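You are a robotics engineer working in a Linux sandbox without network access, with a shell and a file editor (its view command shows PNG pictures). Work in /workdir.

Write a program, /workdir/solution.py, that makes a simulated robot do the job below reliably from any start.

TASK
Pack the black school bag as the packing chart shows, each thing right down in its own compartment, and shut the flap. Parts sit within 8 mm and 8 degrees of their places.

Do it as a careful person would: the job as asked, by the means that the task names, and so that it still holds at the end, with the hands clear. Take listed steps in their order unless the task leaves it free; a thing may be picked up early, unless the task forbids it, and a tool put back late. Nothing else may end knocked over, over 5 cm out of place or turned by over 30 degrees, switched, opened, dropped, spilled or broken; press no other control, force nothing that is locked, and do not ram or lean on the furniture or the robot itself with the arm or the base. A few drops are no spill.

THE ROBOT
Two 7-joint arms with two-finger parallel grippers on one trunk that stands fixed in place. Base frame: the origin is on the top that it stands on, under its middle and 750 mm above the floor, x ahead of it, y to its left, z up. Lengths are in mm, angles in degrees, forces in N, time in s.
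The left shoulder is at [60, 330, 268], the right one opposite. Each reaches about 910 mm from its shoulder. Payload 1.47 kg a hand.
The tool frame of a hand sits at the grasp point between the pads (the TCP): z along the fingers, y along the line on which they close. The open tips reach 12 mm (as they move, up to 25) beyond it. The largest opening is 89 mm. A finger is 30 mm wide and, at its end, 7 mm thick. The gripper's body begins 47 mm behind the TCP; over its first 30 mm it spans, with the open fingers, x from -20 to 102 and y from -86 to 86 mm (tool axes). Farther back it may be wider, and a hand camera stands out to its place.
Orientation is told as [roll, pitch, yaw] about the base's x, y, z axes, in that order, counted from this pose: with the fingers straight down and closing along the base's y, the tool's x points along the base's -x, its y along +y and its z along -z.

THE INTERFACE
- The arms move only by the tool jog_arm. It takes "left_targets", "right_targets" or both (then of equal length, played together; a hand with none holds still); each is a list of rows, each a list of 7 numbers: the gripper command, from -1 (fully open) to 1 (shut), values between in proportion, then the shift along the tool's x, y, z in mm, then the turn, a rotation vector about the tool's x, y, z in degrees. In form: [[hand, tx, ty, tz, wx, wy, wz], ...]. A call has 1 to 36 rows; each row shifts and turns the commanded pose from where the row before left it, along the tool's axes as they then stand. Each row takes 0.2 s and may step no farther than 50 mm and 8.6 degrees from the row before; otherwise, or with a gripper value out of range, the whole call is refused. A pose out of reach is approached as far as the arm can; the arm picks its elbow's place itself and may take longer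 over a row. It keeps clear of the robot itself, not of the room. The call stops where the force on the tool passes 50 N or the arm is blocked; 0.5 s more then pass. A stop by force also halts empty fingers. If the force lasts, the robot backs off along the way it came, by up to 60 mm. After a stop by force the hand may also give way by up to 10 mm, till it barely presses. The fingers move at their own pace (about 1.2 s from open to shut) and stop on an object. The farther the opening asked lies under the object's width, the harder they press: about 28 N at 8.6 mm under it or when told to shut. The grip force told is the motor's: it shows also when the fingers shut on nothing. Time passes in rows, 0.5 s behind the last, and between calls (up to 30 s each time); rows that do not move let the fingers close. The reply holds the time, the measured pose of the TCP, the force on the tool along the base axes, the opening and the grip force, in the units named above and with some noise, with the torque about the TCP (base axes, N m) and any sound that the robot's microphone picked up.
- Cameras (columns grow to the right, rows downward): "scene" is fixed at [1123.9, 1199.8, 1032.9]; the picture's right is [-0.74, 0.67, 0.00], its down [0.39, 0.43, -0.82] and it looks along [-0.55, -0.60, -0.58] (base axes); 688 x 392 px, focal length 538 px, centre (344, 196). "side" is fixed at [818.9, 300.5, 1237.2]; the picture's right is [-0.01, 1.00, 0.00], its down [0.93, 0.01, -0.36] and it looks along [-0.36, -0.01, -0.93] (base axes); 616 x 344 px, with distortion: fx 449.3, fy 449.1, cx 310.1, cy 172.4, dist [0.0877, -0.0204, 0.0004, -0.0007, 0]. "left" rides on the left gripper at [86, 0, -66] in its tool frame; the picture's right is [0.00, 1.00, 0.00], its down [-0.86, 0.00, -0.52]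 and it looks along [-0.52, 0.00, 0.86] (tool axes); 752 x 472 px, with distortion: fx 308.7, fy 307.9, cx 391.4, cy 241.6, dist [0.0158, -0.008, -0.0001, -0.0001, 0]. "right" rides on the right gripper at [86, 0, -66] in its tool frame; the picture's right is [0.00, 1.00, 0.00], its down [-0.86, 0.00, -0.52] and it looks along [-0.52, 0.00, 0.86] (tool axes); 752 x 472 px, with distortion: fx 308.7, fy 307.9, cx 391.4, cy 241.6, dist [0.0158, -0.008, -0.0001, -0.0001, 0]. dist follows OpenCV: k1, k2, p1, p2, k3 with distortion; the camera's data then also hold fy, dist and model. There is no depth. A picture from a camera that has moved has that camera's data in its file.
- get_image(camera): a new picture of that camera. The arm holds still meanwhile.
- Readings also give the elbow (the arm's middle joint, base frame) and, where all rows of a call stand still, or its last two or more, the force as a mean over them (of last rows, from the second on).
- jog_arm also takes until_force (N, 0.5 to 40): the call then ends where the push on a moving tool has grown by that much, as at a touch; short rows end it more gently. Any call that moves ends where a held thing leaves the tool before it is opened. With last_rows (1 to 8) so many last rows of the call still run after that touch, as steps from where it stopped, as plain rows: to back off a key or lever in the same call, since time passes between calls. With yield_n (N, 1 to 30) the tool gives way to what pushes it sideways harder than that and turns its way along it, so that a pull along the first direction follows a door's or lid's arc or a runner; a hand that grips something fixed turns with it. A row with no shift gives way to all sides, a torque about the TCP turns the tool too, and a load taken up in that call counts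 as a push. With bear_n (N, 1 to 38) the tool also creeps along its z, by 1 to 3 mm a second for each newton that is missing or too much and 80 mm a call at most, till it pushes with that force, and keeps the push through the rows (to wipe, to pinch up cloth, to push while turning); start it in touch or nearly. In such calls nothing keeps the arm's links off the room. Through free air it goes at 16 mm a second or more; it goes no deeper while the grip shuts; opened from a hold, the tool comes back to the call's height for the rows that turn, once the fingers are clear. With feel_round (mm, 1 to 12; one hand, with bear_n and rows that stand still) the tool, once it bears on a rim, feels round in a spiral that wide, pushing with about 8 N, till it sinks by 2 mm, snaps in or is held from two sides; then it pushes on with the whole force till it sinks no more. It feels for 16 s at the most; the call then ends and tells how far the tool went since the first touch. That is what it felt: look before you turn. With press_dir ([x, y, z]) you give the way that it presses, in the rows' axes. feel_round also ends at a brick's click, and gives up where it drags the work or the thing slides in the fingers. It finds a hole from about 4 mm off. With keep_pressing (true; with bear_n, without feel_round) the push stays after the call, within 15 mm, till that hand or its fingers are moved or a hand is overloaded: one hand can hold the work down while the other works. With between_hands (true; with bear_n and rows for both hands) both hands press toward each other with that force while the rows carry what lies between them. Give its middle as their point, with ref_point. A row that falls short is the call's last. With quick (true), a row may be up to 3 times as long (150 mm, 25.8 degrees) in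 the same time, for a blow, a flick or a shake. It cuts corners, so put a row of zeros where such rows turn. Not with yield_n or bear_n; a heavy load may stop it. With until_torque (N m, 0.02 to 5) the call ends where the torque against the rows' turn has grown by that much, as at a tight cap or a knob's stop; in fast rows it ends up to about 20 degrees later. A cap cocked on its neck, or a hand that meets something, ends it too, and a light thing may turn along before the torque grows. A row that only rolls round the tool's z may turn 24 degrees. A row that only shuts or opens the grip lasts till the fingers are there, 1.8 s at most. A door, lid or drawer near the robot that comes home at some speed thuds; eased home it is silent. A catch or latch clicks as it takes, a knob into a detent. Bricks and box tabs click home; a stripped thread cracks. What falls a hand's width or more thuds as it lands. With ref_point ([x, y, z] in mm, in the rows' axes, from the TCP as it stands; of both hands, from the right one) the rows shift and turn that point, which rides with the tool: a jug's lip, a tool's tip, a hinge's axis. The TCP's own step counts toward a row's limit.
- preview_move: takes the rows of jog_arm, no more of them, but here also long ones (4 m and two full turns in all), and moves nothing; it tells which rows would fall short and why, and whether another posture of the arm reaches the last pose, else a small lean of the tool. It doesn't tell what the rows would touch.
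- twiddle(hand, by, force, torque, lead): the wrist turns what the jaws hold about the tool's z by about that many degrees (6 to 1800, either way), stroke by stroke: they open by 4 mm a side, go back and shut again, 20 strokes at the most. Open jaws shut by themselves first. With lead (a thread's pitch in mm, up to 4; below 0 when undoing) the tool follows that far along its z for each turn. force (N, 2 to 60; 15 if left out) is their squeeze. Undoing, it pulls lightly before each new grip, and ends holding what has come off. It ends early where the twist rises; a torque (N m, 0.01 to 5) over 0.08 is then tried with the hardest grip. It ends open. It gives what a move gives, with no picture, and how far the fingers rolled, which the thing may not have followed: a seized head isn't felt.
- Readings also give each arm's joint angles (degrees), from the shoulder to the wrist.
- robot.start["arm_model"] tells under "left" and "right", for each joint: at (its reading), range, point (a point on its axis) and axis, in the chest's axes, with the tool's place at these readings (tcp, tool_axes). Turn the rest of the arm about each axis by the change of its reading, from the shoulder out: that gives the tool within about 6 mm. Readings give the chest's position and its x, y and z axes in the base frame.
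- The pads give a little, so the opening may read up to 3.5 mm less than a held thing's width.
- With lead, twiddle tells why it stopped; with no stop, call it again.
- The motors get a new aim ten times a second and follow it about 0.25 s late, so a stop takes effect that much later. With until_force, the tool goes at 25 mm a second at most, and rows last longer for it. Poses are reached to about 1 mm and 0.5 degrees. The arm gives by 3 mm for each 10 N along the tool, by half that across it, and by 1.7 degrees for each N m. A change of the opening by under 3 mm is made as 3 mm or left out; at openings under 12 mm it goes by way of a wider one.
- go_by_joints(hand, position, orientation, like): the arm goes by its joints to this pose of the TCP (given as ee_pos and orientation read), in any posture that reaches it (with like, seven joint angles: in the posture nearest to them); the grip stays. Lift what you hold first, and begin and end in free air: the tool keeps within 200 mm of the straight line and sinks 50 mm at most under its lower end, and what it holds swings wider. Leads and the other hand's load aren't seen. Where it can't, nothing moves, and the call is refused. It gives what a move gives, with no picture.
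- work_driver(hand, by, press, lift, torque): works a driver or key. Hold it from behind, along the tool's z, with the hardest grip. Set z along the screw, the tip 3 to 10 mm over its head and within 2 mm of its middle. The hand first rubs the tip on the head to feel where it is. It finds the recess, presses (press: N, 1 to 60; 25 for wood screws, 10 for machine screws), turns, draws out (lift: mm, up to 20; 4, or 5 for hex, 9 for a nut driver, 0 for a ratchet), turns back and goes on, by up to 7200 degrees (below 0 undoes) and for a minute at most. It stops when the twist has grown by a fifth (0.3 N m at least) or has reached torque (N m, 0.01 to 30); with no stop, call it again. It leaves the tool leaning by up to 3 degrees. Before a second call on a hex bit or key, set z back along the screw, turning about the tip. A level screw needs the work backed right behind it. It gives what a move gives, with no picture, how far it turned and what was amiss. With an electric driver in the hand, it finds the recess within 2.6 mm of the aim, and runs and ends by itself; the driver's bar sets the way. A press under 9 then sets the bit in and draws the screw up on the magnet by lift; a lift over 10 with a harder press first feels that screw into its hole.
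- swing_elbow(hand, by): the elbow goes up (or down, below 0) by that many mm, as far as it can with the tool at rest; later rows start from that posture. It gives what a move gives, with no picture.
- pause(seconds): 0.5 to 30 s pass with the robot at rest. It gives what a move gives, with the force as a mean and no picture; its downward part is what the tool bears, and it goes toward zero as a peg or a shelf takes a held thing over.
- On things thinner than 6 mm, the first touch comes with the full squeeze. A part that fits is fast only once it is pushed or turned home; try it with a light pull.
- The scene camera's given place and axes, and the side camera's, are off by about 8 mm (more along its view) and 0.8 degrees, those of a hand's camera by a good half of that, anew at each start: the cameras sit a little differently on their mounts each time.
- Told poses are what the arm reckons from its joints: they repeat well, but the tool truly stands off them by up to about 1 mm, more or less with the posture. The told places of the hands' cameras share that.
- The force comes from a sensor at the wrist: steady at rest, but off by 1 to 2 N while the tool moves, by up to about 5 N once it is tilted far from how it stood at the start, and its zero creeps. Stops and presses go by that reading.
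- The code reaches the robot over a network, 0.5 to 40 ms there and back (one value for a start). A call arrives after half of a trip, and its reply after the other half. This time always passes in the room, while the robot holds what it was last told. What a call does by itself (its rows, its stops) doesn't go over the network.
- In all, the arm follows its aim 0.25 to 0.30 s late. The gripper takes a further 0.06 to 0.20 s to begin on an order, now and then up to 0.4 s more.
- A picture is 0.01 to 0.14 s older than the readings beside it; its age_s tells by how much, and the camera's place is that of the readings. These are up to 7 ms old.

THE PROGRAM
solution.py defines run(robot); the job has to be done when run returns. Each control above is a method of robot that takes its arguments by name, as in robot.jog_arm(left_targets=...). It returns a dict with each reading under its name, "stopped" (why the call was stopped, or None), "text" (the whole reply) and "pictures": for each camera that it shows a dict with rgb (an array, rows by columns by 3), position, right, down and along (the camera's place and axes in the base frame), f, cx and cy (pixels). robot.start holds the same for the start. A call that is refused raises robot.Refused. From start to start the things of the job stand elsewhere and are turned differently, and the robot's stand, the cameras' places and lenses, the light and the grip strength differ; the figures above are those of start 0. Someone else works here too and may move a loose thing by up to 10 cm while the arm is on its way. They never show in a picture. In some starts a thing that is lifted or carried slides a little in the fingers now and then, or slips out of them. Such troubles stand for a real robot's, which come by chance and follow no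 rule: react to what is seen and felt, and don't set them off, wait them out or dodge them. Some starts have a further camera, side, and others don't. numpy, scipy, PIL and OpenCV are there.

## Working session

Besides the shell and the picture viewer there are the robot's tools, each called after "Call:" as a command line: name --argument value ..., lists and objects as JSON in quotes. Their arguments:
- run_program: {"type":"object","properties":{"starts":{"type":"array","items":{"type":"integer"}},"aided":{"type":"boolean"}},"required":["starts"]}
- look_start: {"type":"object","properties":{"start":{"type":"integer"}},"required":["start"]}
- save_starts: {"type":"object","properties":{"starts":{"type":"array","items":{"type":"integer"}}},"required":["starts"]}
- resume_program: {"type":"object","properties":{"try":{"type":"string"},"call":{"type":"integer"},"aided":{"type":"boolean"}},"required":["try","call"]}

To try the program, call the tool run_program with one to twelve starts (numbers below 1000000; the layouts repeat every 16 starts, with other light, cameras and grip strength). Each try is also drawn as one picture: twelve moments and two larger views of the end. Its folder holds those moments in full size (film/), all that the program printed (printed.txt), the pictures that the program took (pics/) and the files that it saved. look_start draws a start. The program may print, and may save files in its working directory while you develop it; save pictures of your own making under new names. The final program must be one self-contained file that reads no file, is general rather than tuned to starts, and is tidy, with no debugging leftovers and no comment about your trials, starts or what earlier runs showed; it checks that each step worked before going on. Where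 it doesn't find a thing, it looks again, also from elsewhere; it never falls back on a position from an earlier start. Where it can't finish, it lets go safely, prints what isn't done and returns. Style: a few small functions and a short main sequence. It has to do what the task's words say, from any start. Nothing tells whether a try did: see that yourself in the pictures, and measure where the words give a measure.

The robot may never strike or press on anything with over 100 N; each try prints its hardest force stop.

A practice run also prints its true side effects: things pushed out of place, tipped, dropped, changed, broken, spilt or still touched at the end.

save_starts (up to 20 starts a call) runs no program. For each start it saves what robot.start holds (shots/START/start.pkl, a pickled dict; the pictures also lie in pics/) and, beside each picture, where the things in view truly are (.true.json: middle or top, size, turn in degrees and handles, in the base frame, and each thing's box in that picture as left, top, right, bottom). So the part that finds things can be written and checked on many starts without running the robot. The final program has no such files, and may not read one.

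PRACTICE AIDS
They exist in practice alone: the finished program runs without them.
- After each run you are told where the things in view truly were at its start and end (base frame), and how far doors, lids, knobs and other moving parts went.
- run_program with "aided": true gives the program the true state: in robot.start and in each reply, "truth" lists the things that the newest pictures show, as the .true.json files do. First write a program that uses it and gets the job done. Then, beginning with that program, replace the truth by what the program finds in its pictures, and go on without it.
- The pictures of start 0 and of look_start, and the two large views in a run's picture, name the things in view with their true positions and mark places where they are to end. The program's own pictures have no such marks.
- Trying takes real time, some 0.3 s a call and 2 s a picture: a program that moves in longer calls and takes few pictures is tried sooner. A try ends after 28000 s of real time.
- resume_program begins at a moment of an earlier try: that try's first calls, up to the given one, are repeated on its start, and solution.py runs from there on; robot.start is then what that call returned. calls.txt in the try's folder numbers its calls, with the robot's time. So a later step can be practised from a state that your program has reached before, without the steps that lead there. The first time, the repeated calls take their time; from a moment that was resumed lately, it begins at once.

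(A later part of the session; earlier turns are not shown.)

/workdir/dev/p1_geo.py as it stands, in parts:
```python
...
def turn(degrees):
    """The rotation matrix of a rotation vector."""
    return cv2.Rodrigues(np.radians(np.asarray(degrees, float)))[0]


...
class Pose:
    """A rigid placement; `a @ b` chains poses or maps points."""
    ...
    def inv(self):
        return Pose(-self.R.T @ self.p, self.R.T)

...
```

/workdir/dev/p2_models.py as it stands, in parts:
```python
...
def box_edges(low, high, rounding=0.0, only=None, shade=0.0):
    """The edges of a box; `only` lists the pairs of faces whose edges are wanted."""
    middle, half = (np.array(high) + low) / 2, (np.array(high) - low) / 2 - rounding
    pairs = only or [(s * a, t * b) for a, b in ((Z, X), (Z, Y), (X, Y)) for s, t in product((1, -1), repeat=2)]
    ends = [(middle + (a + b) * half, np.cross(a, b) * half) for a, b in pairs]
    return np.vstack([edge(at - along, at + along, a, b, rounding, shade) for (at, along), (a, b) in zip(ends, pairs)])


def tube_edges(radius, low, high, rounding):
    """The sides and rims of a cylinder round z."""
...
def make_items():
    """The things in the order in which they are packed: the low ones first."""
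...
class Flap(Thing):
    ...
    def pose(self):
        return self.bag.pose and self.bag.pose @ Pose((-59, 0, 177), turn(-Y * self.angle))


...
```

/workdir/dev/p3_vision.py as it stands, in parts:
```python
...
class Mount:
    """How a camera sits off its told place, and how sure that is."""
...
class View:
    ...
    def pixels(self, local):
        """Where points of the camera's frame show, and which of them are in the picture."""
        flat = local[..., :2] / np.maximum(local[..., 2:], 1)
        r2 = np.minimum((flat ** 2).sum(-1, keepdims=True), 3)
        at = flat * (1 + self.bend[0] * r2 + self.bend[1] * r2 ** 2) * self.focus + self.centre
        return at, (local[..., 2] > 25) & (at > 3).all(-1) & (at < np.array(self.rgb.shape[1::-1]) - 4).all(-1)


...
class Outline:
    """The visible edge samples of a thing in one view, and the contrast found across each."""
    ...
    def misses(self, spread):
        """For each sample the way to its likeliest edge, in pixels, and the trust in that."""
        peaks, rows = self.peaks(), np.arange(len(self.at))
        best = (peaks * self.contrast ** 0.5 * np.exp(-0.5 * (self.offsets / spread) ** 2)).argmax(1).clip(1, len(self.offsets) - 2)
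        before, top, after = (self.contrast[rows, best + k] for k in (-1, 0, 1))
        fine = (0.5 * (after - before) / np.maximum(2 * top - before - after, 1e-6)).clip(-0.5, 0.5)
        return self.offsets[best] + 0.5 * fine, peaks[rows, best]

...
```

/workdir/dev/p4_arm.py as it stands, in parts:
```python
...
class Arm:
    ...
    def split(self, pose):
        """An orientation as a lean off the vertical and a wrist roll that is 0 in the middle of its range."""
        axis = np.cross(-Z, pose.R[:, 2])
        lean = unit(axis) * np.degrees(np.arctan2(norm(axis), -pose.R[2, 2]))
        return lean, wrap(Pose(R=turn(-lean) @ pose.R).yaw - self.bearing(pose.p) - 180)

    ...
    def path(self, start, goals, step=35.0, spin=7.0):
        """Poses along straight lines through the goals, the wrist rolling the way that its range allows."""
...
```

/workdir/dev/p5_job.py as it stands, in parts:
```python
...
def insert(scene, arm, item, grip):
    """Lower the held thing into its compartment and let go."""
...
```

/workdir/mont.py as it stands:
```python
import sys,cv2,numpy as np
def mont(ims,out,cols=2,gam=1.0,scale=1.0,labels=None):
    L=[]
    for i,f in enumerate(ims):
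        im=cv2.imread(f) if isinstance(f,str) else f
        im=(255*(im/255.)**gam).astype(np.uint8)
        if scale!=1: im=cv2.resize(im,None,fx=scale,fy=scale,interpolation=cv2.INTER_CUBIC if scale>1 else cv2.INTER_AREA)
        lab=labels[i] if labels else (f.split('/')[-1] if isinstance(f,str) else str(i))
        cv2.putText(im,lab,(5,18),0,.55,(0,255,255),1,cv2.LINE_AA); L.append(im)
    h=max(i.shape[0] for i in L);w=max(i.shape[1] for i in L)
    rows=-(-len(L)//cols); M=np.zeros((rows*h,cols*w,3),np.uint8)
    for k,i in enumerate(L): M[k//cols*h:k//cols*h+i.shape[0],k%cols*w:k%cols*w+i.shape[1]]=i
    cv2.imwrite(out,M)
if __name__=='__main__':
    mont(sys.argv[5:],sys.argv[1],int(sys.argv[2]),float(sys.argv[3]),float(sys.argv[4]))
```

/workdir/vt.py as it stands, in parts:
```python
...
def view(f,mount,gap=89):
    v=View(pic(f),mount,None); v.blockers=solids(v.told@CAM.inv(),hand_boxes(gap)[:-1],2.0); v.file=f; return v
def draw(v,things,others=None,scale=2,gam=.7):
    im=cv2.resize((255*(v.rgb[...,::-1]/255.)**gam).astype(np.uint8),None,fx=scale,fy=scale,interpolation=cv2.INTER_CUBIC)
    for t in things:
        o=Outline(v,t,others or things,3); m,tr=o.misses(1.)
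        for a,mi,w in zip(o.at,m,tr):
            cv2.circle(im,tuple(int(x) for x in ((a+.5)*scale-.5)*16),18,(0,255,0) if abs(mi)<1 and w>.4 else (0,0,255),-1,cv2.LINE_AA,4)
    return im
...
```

```bash
cd /workdir; grep -v '^  \[' runs/009_start0/printed.txt | cut -c1-260
```

```text
enter left 45 [ -2. -35.   0. 133.  12.  83. -94.] 6
enter left 48 [ 13. -31.   0. 129.  -0.  82.  12.] 6
enter left 60 [ 18. -32.  -0. 130.  -5.  84. 108.] 6
enter left 58 [  8.  11. -30.  84.  24. 117.  33.] 3
enter right 43 [ 60.  25.   0.  67.  -0.  88. 151.] 3
enter right 43 [65. 27. -0. 65. -8. 87. 86.] 3
enter right 52 [ 53.   4.   1. 102.  12.  60. -39.] 5
enter right 60 [32. 19.  0. 76. 35. 88. 83.] 4
bag [339.18 227.83  -0.  ] [ 0.    0.   -0.91] [np.float64(0.82), np.float64(0.91), np.float64(0.82), np.float64(0.89), np.float64(0.89), np.float64(0.9)] [ 0.08  6.12 -9.88  0.08 -0.25 -0.03] [-2.44 -0.29  1.44  0.11 -0.63 -0.02]
enter right 60 [32. 19.  0. 76. 35. 88. 83.] 4
enter left 40 [ -5. -30. -20. 135. -11.  75. -19.] 5
measure red dictionary [334.94 498.36  53.01] [0.25 0.04 0.36] 0.88
enter left 29 [ 44. -63. -56. 141. -48.  87. 103.] 4
measure red dictionary [335.32 497.95  52.56] [0.18 0.07 0.3 ] 0.82
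regard red dictionary slide [0.11 0.41 0.73 0.05 0.06 0.04] off [ -0.66   1.75 160.49   0.13   0.04  -0.1 ] bag [339.75 226.56  -0.  ] [ 0.    0.   -0.87] [np.float64(0.82), np.float64(0.7), np.float64(0.93), np.float64(0.85)]
regard red dictionary slide [ 0.01 -0.16  0.42  0.14  0.13 -0.11] off [-0.37  1.22 95.41  0.38  0.17 -0.25] bag [339.93 225.79  -0.  ] [ 0.    0.   -0.83] [np.float64(0.81), np.float64(0.69), np.float64(0.89), np.float64(0.87)]
release height 0
inserted True [ 0.92 -0.06 -0.69  0.28 -0.13  0.25]
seated red dictionary [ 0.93 -0.5  -0.48 -0.16  0.12  0.1 ] [np.float64(0.85), np.float64(0.89)] ([396.0, 147.0, 90.0], 89.0, 0)
enter right 37 [29. 21. -0. 70. 35. 95. 82.] 36
enter left 40 [ -4. -19. -23. 138.  -6.  56. -22.] 5
enter left 42 [  2. -17. -24. 135. -13.  59.  76.] 5
lying [416.98 508.2   16.24] [ 69.07 -68.54  71.04] 0.5021323029443236
enter left 28 [  4.  22. -55. 111.  36.  85.  25.] 4
stand (30, 1, -1, -45)
held [ 3.12 -0.15 -5.23 -0.12  1.5   0.03] 0.6845422296122207
stood [416.66 508.09  78.01] [  0.02   0.21 -45.26]
enter left 47 [  0. -16. -22. 115.  -8.  81. -64.] 5
measure flowered pencil case [415.34 507.22  82.91] [  0.07  -0.03 -49.11] 0.64
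enter left 32 [ 49. -38. -59. 123. -32.  80.  43.] 4
measure flowered pencil case [415.53 506.53  82.59] [ -0.02   0.07 -45.73] 0.53
regard flowered pencil case slide [ 0.01 -0.64 -0.64 -0.    0.05  0.04] off [  0.13  -1.02 195.05   0.25   0.01   0.04] bag [339.07 226.99  -0.  ] [ 0.   -0.   -0.93] [np.float64(0.62), np.float64(0.74), np.float64(0.96), np.float64(0.71)]
regard flowered pencil case slide [ 0.16 -0.03  0.33  1.46 -0.02 -0.  ] off [ -0.73   0.28 131.88   1.71  -0.02  -0.06] bag [339.07 227.85  -0.  ] [ 0.   -0.   -0.94] [np.float64(0.78), np.float64(0.78), np.float64(0.91), np.float64(0.9)]
release height 0
inserted False [-0.78  0.93  2.    0.31 -0.01 -0.06]
seated flowered pencil case [-1.02  0.06  1.84 -0.09  0.16  0.25] [np.float64(0.74), np.float64(0.48)] ([370.0, 347.0, 85.0], -91.0, 0)
enter right 60 [32. 19.  0. 76. 35. 88. 83.] 4
enter left 50 [  3. -38. -35. 126. -22.  89. -24.] 4
measure teal flask [270.71 570.83  81.69] [-0.02  0.15  3.44] 0.66
enter left 27 [  19.  -46.  -56.  128.  -24.   89. -109.] 13
measure teal flask [270.01 570.27  81.24] [0.71 0.22 2.62] 0.4
regard teal flask slide [ 0.06  1.06 -0.04 -1.71 -0.04  0.01] off [ -0.08   2.17 195.34  -1.4    0.06   0.24] bag [338.92 227.11  -0.  ] [ 0.   -0.   -0.99] [np.float64(0.78), np.float64(0.37), np.float64(0.96), np.float64(0.73)]
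regard teal flask slide [-0.   -0.56  0.05  0.09 -0.06  0.  ] off [ -0.57  -0.38 131.     0.08   0.1   -0.12] bag [338.8  227.14  -0.  ] [ 0.   -0.   -1.04] [np.float64(0.75), np.float64(0.4), np.float64(0.96), np.float64(0.81)]
release height 44
inserted True [-0.97 -0.89 43.4   0.08  0.1  -0.12]
seated teal flask [-0.49 -5.27  3.78 -3.01 -0.59 -0.13] [np.float64(0.57), np.float64(0.64)] ([315.0, 347.0, 84.0], 85.0, 0)
enter left 57 [  8.  10. -30.  85.  24. 117.  34.] 3
enter right 60 [29.  1. -0. 98.  1. 83. 28.] 7
measure pencil tin [460.19 -98.52  88.05] [-0.24 -0.03  1.4 ] 0.72
enter right 42 [ 23.  -8.   1. 119.  14.  65. -73.] 7
GUESS moved pencil tin [460.19 -98.52  88.05] [-0.24 -0.03  1.4 ] [469.0, -98.0, 88.0] 91.0 0
the pencil tin was moved
enter left 57 [  8.  10. -30.  85.  24. 117.  34.] 3
enter right 60 [29.  1. -0. 98.  1. 83. 28.] 7
measure pencil tin [460.15 -97.77  88.02] [-0.1  -0.04  1.12] 0.71
enter right 42 [ 23.  -8.   1. 119.  14.  64. -73.] 7
GUESS moved pencil tin [460.15 -97.77  88.02] [-0.1  -0.04  1.12] [469.0, -98.0, 88.0] 91.0 0
the pencil tin was moved
enter left 57 [  8.  10. -30.  85.  24. 117.  34.] 3
enter right 60 [29.  1. -0. 98.  1. 83. 28.] 7
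measure pencil tin [459.91 -97.99  88.02] [-0.11 -0.06  1.25] 0.72
enter right 42 [ 23.  -8.   1. 119.  14.  65. -73.] 7
GUESS moved pencil tin [459.91 -97.99  88.02] [-0.11 -0.06  1.25] [469.0, -98.0, 88.0] 91.0 0
the pencil tin was moved
enter left 57 [  8.  10. -30.  85.  24. 117.  34.] 3
enter right 60 [ 32.  -8.  -0. 110.   1.  80.  30.] 7
measure green exercise book [420.08 -98.55  79.45] [-0.19  0.07  1.09] 0.91
enter right 60 [ 33.  -9.  -0. 120.  -0.  69. -58.] 6
measure green exercise book [420.25 -98.67  79.31] [-0.14  0.12  1.03] 0.84
regard green exercise book slide [ 0.18  0.04  0.42  0.11 -0.16 -0.08] off [ -0.22  -0.27 197.63   0.07  -0.14  -0.22] bag [339.34 228.04  -0.  ] [ 0.   -0.   -0.94] [np.float64(0.64), np.float64(0.7), np.float64(0.86), np.float64(0.91)]
regard green exercise book slide [-0.13 -0.19 -0.08  0.1   0.11 -0.12] off [ -0.39  -0.52 131.95   0.07   0.07  -0.33] bag [339.54 228.67  -0.  ] [ 0.   -0.   -0.94] [np.float64(0.87), np.float64(0.76), np.float64(0.86), np.float64(0.91)]
release height 8
inserted True [ 0.01 -0.42  8.25  0.07  0.07 -0.33]
seated green exercise book [ 0.46  0.34  2.23 -0.09 -0.    0.23] [np.float64(0.87), np.float64(0.9)] ([362.0, 196.0, 78.0], 90.0, 0)
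enter left 57 [  8.  11. -30.  84.  24. 117.  33.] 3
enter right 60 [ 35. -15.  -0. 116.   1.  81.  34.] 7
measure beige reading book [371.73 -99.76  82.44] [-0.13  0.12  1.14] 0.75
enter right 58 [ 36. -17.  -0. 127.  -0.  70. -55.] 5
measure beige reading book [371.97 -99.87  82.43] [-0.01  0.22  1.08] 0.84
regard beige reading book slide [-0.01 -0.37 -0.33 -0.08 -0.06 -0.11] off [ -0.51  -0.47 196.    -0.29  -0.04  -0.12] bag [339.66 229.04  -0.  ] [ 0.   -0.   -0.91] [np.float64(0.8), np.float64(0.79), np.float64(0.89), np.float64(0.69)]
regard beige reading book slide [ 0.07  0.63  0.46  0.07  0.06 -0.  ] off [ -0.2   -0.19 132.25  -0.22   0.02  -0.  ] bag [339.6  229.19  -0.  ] [ 0.   -0.   -1.03] [np.float64(0.87), np.float64(0.8), np.float64(0.84), np.float64(0.76)]
release height 20
inserted True [-0.19 -0.79 19.25 -0.22  0.02 -0.  ]
seated beige reading book [-0.51  0.16  2.54 -0.04  1.02 -0.46] [np.float64(0.81), np.float64(0.89)] ([340.0, 195.0, 81.0], 89.0, 0)
enter left 57 [  8.  11. -30.  84.  24. 117.  33.] 3
enter right 60 [ 39. -23.  -0. 122.   1.  83.  38.] 7
measure white magazine [ 324.43 -100.95   85.14] [-0.18  0.03  1.1 ] 0.83
enter right 44 [ 41. -25.  -0. 133.  -0.  72. -50.] 5
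measure white magazine [ 324.56 -100.89   84.76] [-0.24  0.04  1.14] 0.81
regard white magazine slide [ 0.15 -0.23  0.89  0.4  -0.08 -0.2 ] off [  0.4   -0.42 197.46   0.36  -0.24  -0.49] bag [339.57 228.62  -0.  ] [ 0.   -0.   -0.97] [np.float64(0.89), np.float64(0.6), np.float64(0.83), np.float64(0.65)]
regard white magazine slide [ 0.03  0.13 -0.2   0.12  0.07 -0.05] off [  0.33  -0.94 132.16   0.08   0.23   0.13] bag [339.54 228.69  -0.  ] [-0.   -0.   -1.04] [np.float64(0.71), np.float64(0.76), np.float64(0.81), np.float64(0.78)]
release height 21
inserted True [-0.79 -0.36 20.16  0.08  0.23  0.13]
seated white magazine [-2.92 -1.51  2.41 -0.35  1.53  0.3 ] [np.float64(0.8), np.float64(0.85)] ([316.0, 195.0, 84.0], 89.0, 0)
enter left 57 [  8.  11. -30.  84.  24. 117.  33.] 3
enter right 60 [ 45. -30.  -0. 126.   1.  85.  44.] 7
measure document case [ 276.14 -102.44   87.85] [0.   0.05 1.11] 0.73
enter right 34 [ 71. -35. -20. 137. -11.  76. -33.] 5
measure document case [ 276.22 -102.64   87.23] [0.15 0.09 0.97] 0.71
regard document case slide [ 0.29 14.76  1.67 -0.03 -0.1  -0.19] off [ -0.09  15.26 196.56  -0.18   0.08  -0.14] bag [339.2  228.91  -0.  ] [-0.   -0.   -1.18] [np.float64(0.74), np.float64(0.75), np.float64(0.83), np.float64(0.64)]
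regard document case slide [  0.1  -15.12  -0.06  -0.68  -0.13  -0.11] off [ -0.27 -14.71 168.74  -0.75  -0.05  -0.19] bag [339.3  228.85  -0.  ] [-0.   -0.   -1.24] [np.float64(0.85), np.float64(0.66), np.float64(0.81), np.float64(0.66)]
release height 40
inserted False [ -0.03 -14.4  165.25  -0.95  -0.15  -0.09]
seated document case [  0.21  -6.09 -12.91   0.05   0.    -0.39] [np.float64(0.41), np.float64(0.42)] ([294.0, 208.0, 175.0], 89.0, 38)
enter left 53 [  8.  11. -30.  84.  24. 117.  33.] 3
enter right 14 [130. -79. -48. 150. -63.  57.  23.] 7
flap (-90, 45)
```

View /workdir/runs/009_start0/film.png

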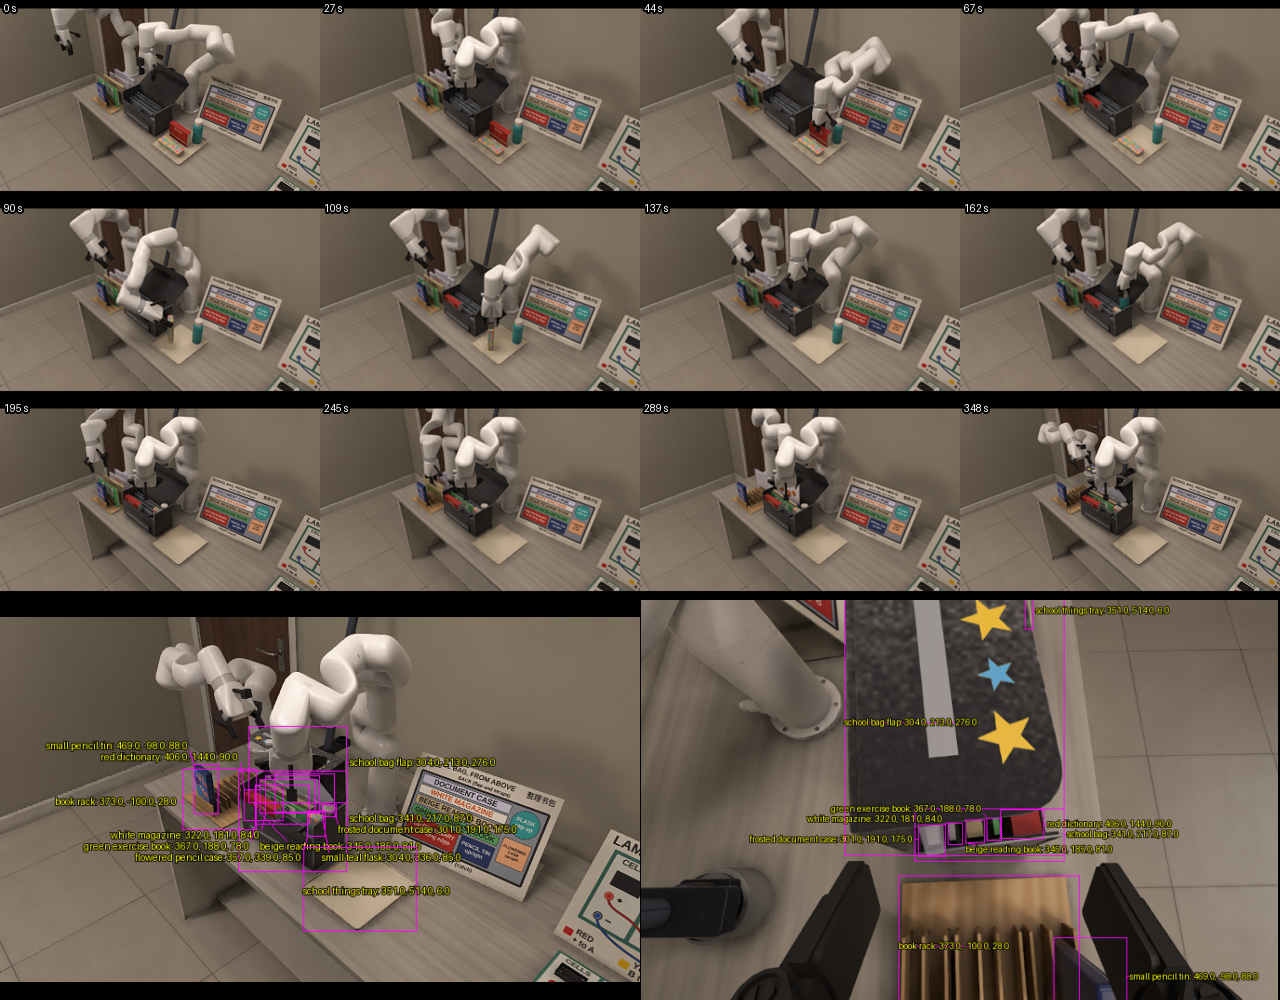

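```bash
cd /workdir; ls runs/009_start0/pics/*.png | sed 's/.*\///' | tr '\n' ' '; ls runs/009_start0 runs/009_start0/pics | head -30; grep -n -B3 -A12 'measure pencil tin' runs/009_start0/printed.txt | head -30 | cut -c1-150; grep -n -B3 'regard doc' runs/009_start0/printed.txt | cut -c1-150; tail -30 runs/009_start0/calls.txt
```

```text
000_left.png 000_right.png 000_scene.png 000_side.png 004_left.png 007_left.png 009_left.png 012_left.png 015_right.png 017_right.png 020_right.png 022_right.png 025_right.png 028_left.png 031_left.png 041_right.png 042_left.png 045_right.png 046_left.png 057_right.png 058_left.png 060_right.png 064_left.png 066_left.png 069_left.png 078_left.png 088_left.png 090_left.png 100_right.png 101_left.png 104_right.png 105_left.png 115_right.png 116_left.png 118_right.png 122_left.png 124_left.png 134_right.png 135_left.png 138_right.png 139_left.png 148_right.png 149_left.png 152_left.png 155_right.png 157_right.png 158_left.png 159_right.png 160_scene.png 162_left.png 165_right.png 167_right.png 168_left.png 169_right.png 170_scene.png 172_left.png 175_right.png 177_right.png 178_left.png 179_right.png 180_scene.png 182_left.png 185_right.png 187_right.png 196_left.png 197_right.png 200_left.png 201_right.png 211_left.png 212_right.png 214_left.png 217_right.png 219_right.png 228_left.png 229_right.png 232_left.png 233_right.png 242_left.png 243_right.png 245_left.png 248_right.png 251_right.png 259_left.png 260_right.png 264_left.png 265_right.png 273_left.png 274_right.png 276_left.png 280_right.png 282_right.png 290_left.png 291_right.png 295_left.png 296_right.png 303_left.png 304_right.png 306_left.png 314_left.png runs/009_start0:
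calls.txt
film
film.png
pics
printed.txt
solution.py

runs/009_start0/pics:
000_left.json
000_left.png
000_right.json
000_right.png
000_scene.json
000_scene.png
000_side.json
000_side.png
004_left.json
004_left.png
007_left.json
007_left.png
009_left.json
009_left.png
012_left.json
012_left.png
015_right.json
015_right.png
017_right.json
017_right.png
020_right.json
134-  [127] 174.3 jog_arm R [456.6, 85.6, 366.0] [-0.1, -35.1, 127.0] F[-0.3, 0.1, 0.0] gap 88.8/0.0 q[33, 19, -1, 76, 35, 88, 83] 
135-enter right 60 [29.  1. -0. 98.  1. 83. 28.] 7
136-  [128] 176.2 go_by_joints R [474.6, -98.7, 336.8] [-0.2, -2.0, -179.1] F[-0.5, -0.6, -0.5] gap 88.8/0.1 q[31, 1, -2, 98, 1, 83, 28] 
137:measure pencil tin [460.19 -98.52  88.05] [-0.24 -0.03  1.4 ] 0.72
138-enter right 42 [ 23.  -8.   1. 119.  14.  65. -73.] 7
139-  [130] 179.3 go_by_joints R [460.7, -103.7, 282.0] [0.0, 13.7, -88.7] F[-0.2, 0.0, -0.2] gap 88.8/0.1 q[24, -8, 0, 119, 14, 65, -73] 
140-GUESS moved pencil tin [460.19 -98.52  88.05] [-0.24 -0.03  1.4 ] [469.0, -98.0, 88.0] 91.0 0
141-the pencil tin was moved
142-enter left 57 [  8.  10. -30.  85.  24. 117.  34.] 3
143-  [135] 180.3 go_by_joints L [460.8, 364.8, 365.6] [-0.1, -34.9, -129.0] F[0.0, -0.1, 0.3] gap 88.8/0.0 q[8, 10, -29, 85, 23, 116, 34] 
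144-  [137] 181.1 jog_arm R [460.7, -103.7, 282.0] [0.0, 13.7, -88.8] F[-0.1, -0.1, -0.2] gap 88.8/0.1 q[24, -8, 0, 118, 14, 65, -73] 
145-enter right 60 [29.  1. -0. 98.  1. 83. 28.] 7
146-  [138] 183.9 go_by_joints R [474.2, -97.7, 337.0] [0.2, -1.9, -179.2] F[-0.2, 0.0, -0.3] gap 88.8/0.2 q[22, 1, 6, 98, 1, 83, 28] 
147:measure pencil tin [460.15 -97.77  88.02] [-0.1  -0.04  1.12] 0.71
148-enter right 42 [ 23.  -8.   1. 119.  14.  64. -73.] 7
149-  [140] 187.2 go_by_joints R [460.3, -103.2, 282.5] [0.1, 13.8, -88.8] F[0.0, 0.2, 0.2] gap 88.8/0.1 q[22, -8, 2, 119, 14, 65, -73] 
150-GUESS moved pencil tin [460.15 -97.77  88.02] [-0.1  -0.04  1.12] [469.0, -98.0, 88.0] 91.0 0
151-the pencil tin was moved
152-enter left 57 [  8.  10. -30.  85.  24. 117.  34.] 3
153-  [145] 188.2 go_by_joints L [460.8, 364.8, 365.6] [-0.1, -34.9, -129.0] F[0.0, -0.1, 0.4] gap 88.8/0.1 q[8, 10, -29, 85, 23, 116, 34] 
154-  [147] 189.0 jog_arm R [460.3, -103.7, 282.0] [0.0, 13.7, -88.9] F[-0.1, 0.4, -0.2] gap 88.8/0.0 q[22, -8, 2, 119, 14, 65, -73] 
155-enter right 60 [29.  1. -0. 98.  1. 83. 28.] 7
156-  [148] 191.8 go_by_joints R [474.7, -98.1, 336.7] [0.1, -2.1, -179.0] F[-0.2, 0.3, -0.2] gap 88.8/0.1 q[21, 1, 8, 98, 1, 83, 28] 
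157:measure pencil tin [459.91 -97.99  88.02] [-0.11 -0.06  1.25] 0.72
158-enter right 42 [ 23.  -8.   1. 119.  14.  65. -73.] 7
159-  [150] 195.2 go_by_joints R [459.5, -104.0, 281.9] [0.1, 13.9, -88.6] F[0.2, 0.0, -0.2] gap 88.8/0.0 q[21, -8, 3, 119, 15, 64, -74] 
160-GUESS moved pencil tin [459.91 -97.99  88.02] [-0.11 -0.06  1.25] [469.0, -98.0, 88.0] 91.0 0
161-the pencil tin was moved
162-enter left 57 [  8.  10. -30.  85.  24. 117.  34.] 3
163-  [155] 196.2 go_by_joints L [460.8, 364.7, 365.6] [-0.1, -34.9, -129.0] F[0.0, -0.1, 0.3] gap 88.8/0.1 q[8, 10, -29, 85, 23, 116, 34] 
265-  [253] 316.1 jog_arm R [276.1, -103.3, 233.1] [0.0, 0.0, -89.3] F[-0.1, -0.2, -2.7] gap 18.1/27.7 q[70, -34, -21, 145, -12, 68, -33] 
266-  [254] 317.4 jog_arm R [275.6, -103.4, 365.9] [0.0, 0.0, -89.3] F[-0.1, -0.2, -2.2] gap 18.1/27.7 q[72, -33, -17, 123, -10, 89, -34] 
267-  [255] 319.9 jog_arm R [294.6, 197.8, 365.7] [-0.1, -0.3, -91.3] F[-0.2, 0.2, -2.6] gap 18.1/27.6 q[76, 24, -15, 63, 6, 94, -26] 
268:regard document case slide [ 0.29 14.76  1.67 -0.03 -0.1  -0.19] off [ -0.09  15.26 196.56  -0.18   0.08  -0.14] bag [339.2  228.91  -0.  ] [-0.  
269-  [258] 320.8 jog_arm R [294.0, 182.6, 354.2] [0.0, -0.2, -91.3] F[-0.4, -0.2, -1.8] gap 18.1/28.4 q[76, 20, -15, 72, 5, 90, -26] 
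270-  [259] 322.5 jog_arm R [294.1, 182.8, 337.9] [-0.1, -0.2, -91.3] F[-0.1, -0.4, -2.2] gap 18.1/27.7 q[76, 19, -14, 75, 4, 87, -26] {'stopped': "st
271:regard document case slide [  0.1  -15.12  -0.06  -0.68  -0.13  -0.11] off [ -0.27 -14.71 168.74  -0.75  -0.05  -0.19] bag [339.3  228.85  -0.  ] 
249 310.3 s jog_arm
250 311.4 s jog_arm
251 313.4 s jog_arm
252 314.7 s jog_arm
253 316.1 s jog_arm
254 317.4 s jog_arm
255 319.9 s jog_arm
256 319.9 s get_image
257 319.9 s get_image
258 320.8 s jog_arm
259 322.5 s jog_arm
260 322.5 s get_image
261 322.6 s get_image
262 324.0 s jog_arm
263 325.2 s jog_arm
264 326.1 s jog_arm
265 327.7 s jog_arm
266 328.6 s jog_arm
267 330.4 s jog_arm
268 330.4 s get_image
269 330.4 s get_image
270 331.3 s go_by_joints
271 331.3 s get_image
272 332.1 s jog_arm
273 335.0 s go_by_joints
274 336.4 s jog_arm
275 345.0 s jog_arm
276 347.1 s jog_arm
277 348.3 s jog_arm
278 348.3 s get_image
```

```bash
cd /workdir; d=runs/009_start0/pics; python mont.py v/a.png 2 0.8 1.2 $d/155_right.png $d/157_right.png $d/290_left.png $d/291_right.png $d/078_left.png $d/124_left.png $d/134_right.png $d/276_left.png
```

```text
(no output)
```

View /workdir/v/a.png

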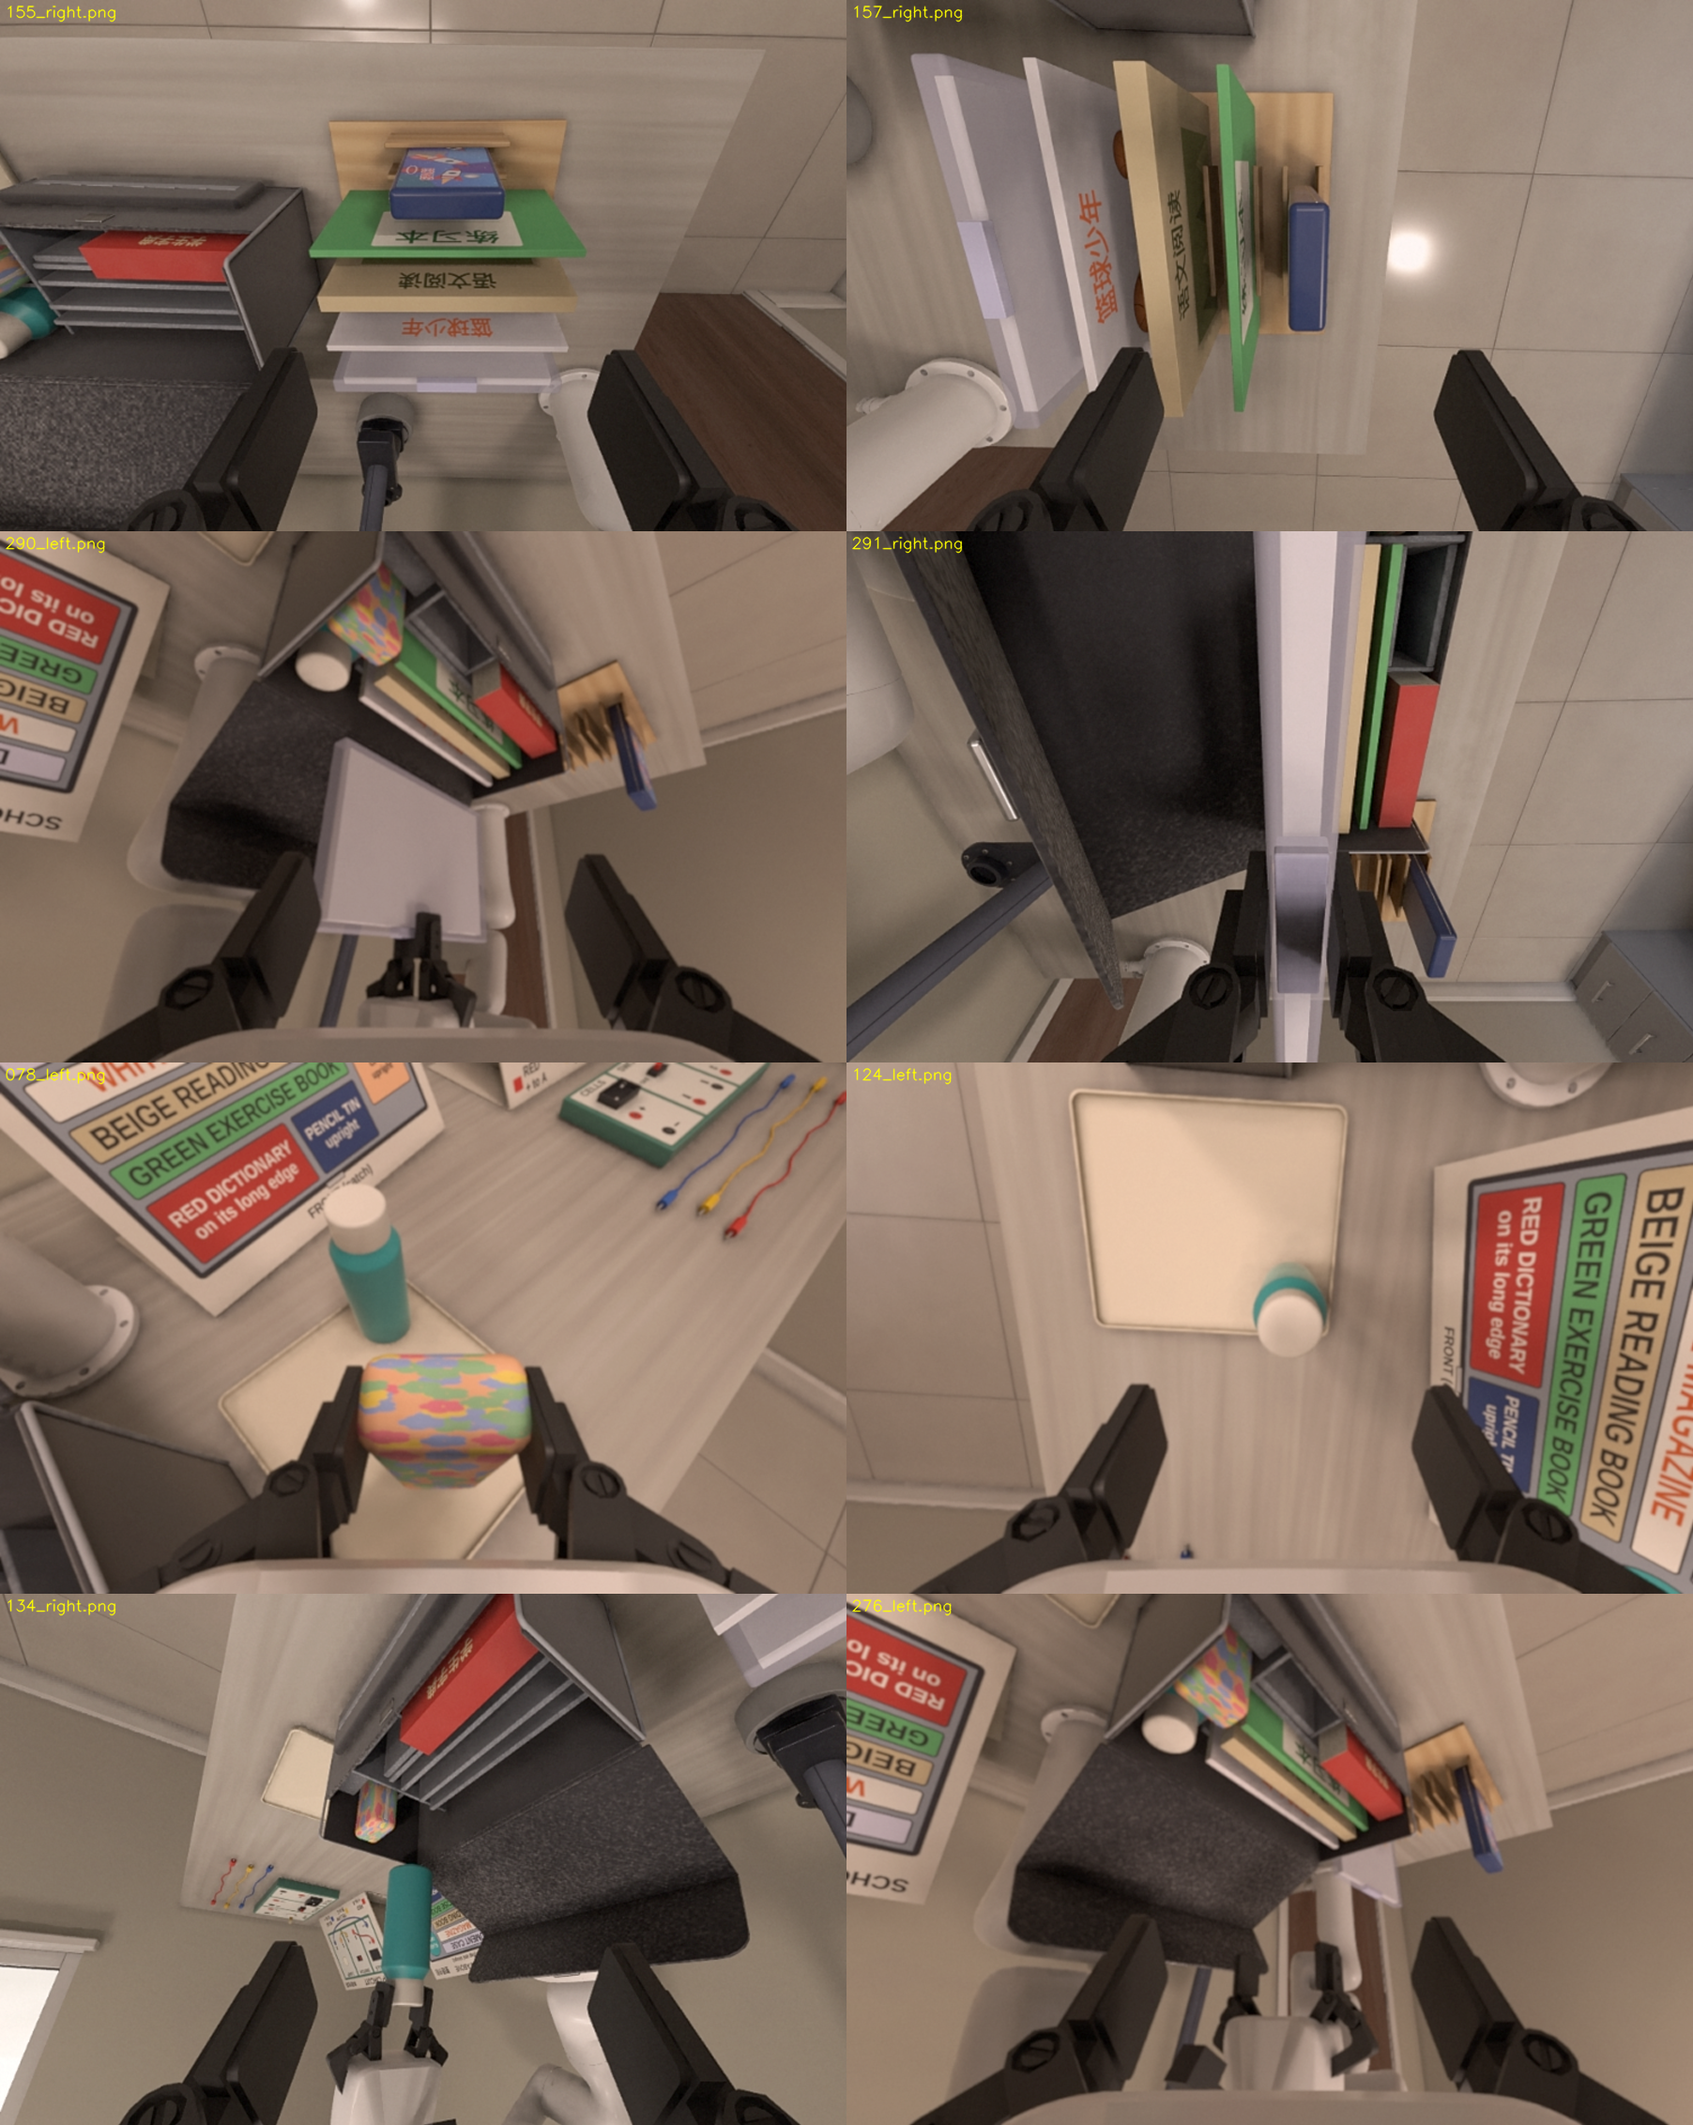

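```bash
cd /workdir; grep -o 'gap [0-9.]*/2[0-9.]*' runs/009_start0/printed.txt | cut -d/ -f1 | uniq | tr '\n' ' '; cat > /tmp/t3.py <<'E'
import sys; sys.path.insert(0,'/workdir')
from vt import *
d='runs/009_start0/pics/'
ML,MR=Mount(),Mount(); ML.step=np.array([0.08,6.12,-9.88,0.08,-0.25,-0.03]); MR.step=np.array([-2.44,-0.29,1.44,0.11,-0.63,-0.02])
for M in (ML,MR): M.information*=400
items=make_items(); I={i.name.split()[-1] if 'book' not in i.name else i.name.split()[0]:i for i in items}
fl=I['flask']; fl.pose=Pose([270.3,570.6,82])
V=[view(d+f'{i:03d}_left.png',ML) for i in (28,64,66,88,122,124)]+[view(d+'078_left.png',ML,54)]
from scipy.optimize import minimize
def sc(x):
    fl.edges=np.vstack([tube_edges(x[0],-78,x[1],x[2]),tube_edges(x[3],x[4],x[5],x[6])]); fl.pose=Pose([x[7],x[8],82]); s=0
    for v in V:
        o=Outline(v,fl,[],4); m,t=o.misses(2.); s+=(t*(np.exp(-.5*(m/.8)**2)-.5)).sum()
    return -s
x=np.array([27.5,50,7,20,52,78,3,270.3,570.6]); 
for it in range(3):
    for k in range(len(x)):
        c=[(sc(x+np.eye(9)[k]*e),e) for e in np.arange(-4,4.1,.5)/(it+1) if x[k]+e>0.4]; x[k]+=min(c)[1]
    print(x,sc(x))
def crop(v,t,r=70,s=4):
    im=draw(v,[t],[t],scale=s,gam=.9); u=v.pixels(v.pose.inv()@t.pose.p)[0]; u=np.clip(u,r,[752-r,472-r]).astype(int)*s
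    return im[u[1]-r*s:u[1]+r*s,u[0]-r*s:u[0]+r*s]
ims=[crop(v,fl,100,2) for v in V[1:]]
doc=I['case']; doc.pose=Pose([276.3,-102.5,89],turn(Z*1.1))
V=[view(d+f'{i:03d}_right.png',MR) for i in (155,157,185,217,219,248,251,280,282)]
best=[]
def sc(x):
    doc.edges=box_edges(x[:3],x[3:6],x[6]); s=0
    for v in V[-4:]:
        o=Outline(v,doc,[],4); m,t=o.misses(1.5); s+=(t*(np.exp(-.5*(m/.7)**2)-.5)).sum()
    return -s
for x in ([-9,-114,-81,9,114,81,2.],[-5,-105,-74,5,105,74,0.]):
  x=np.array(x); doc.boxes=np.array([[x[:3]*.8,x[3:6]*.8]])
  for it in range(3):
    for k in range(7 if x[6] else 6):
        c=[(sc(x+np.eye(7)[k]*e),e) for e in np.arange(-4,4.1,.5)/(it+1) if k<6 or x[k]+e>0.2]; x[k]+=min(c)[1]
    print(x,sc(x))
  ims+=[crop(v,doc,200,1) for v in V[-3:]]
mont(ims,'v/a.png',3,1,1.5)
E
python /tmp/t3.py
```

```text
gap 32.1 gap 54.0 gap 32.1 gap 41.6 gap 7.3 gap 6.8 gap 17.3 gap 16.7 gap 7.3 gap 6.8 gap 18.1 [ 27.   46.    4.   20.5  48.5  77.5   3.  270.3 570.6] -118.30896762113952
[ 27.    44.     4.25  20.5   48.75  77.5    2.75 270.3  570.85] -128.03093050780802
[ 27.    42.67   3.58  20.5   48.75  77.33   2.75 270.3  570.85] -132.5673950946294
[  -8. -113.  -85.    9.  114.   81.    2.] -96.08118836406891
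[  -8.   -113.    -86.75    9.25  114.     80.75    2.  ] -107.2360461560936
[  -8.17 -113.    -86.75    9.25  114.     80.42    2.  ] -110.18677402323247
[  -4.5 -104.5  -76.     5.5  105.5   73.     0. ] -131.46282164451273
[  -4.5 -104.   -74.     5.5  105.5   73.     0. ] -147.06842368017502
[  -4.5  -104.    -74.33    5.5   105.5    73.17    0.  ] -148.74778464458137
```

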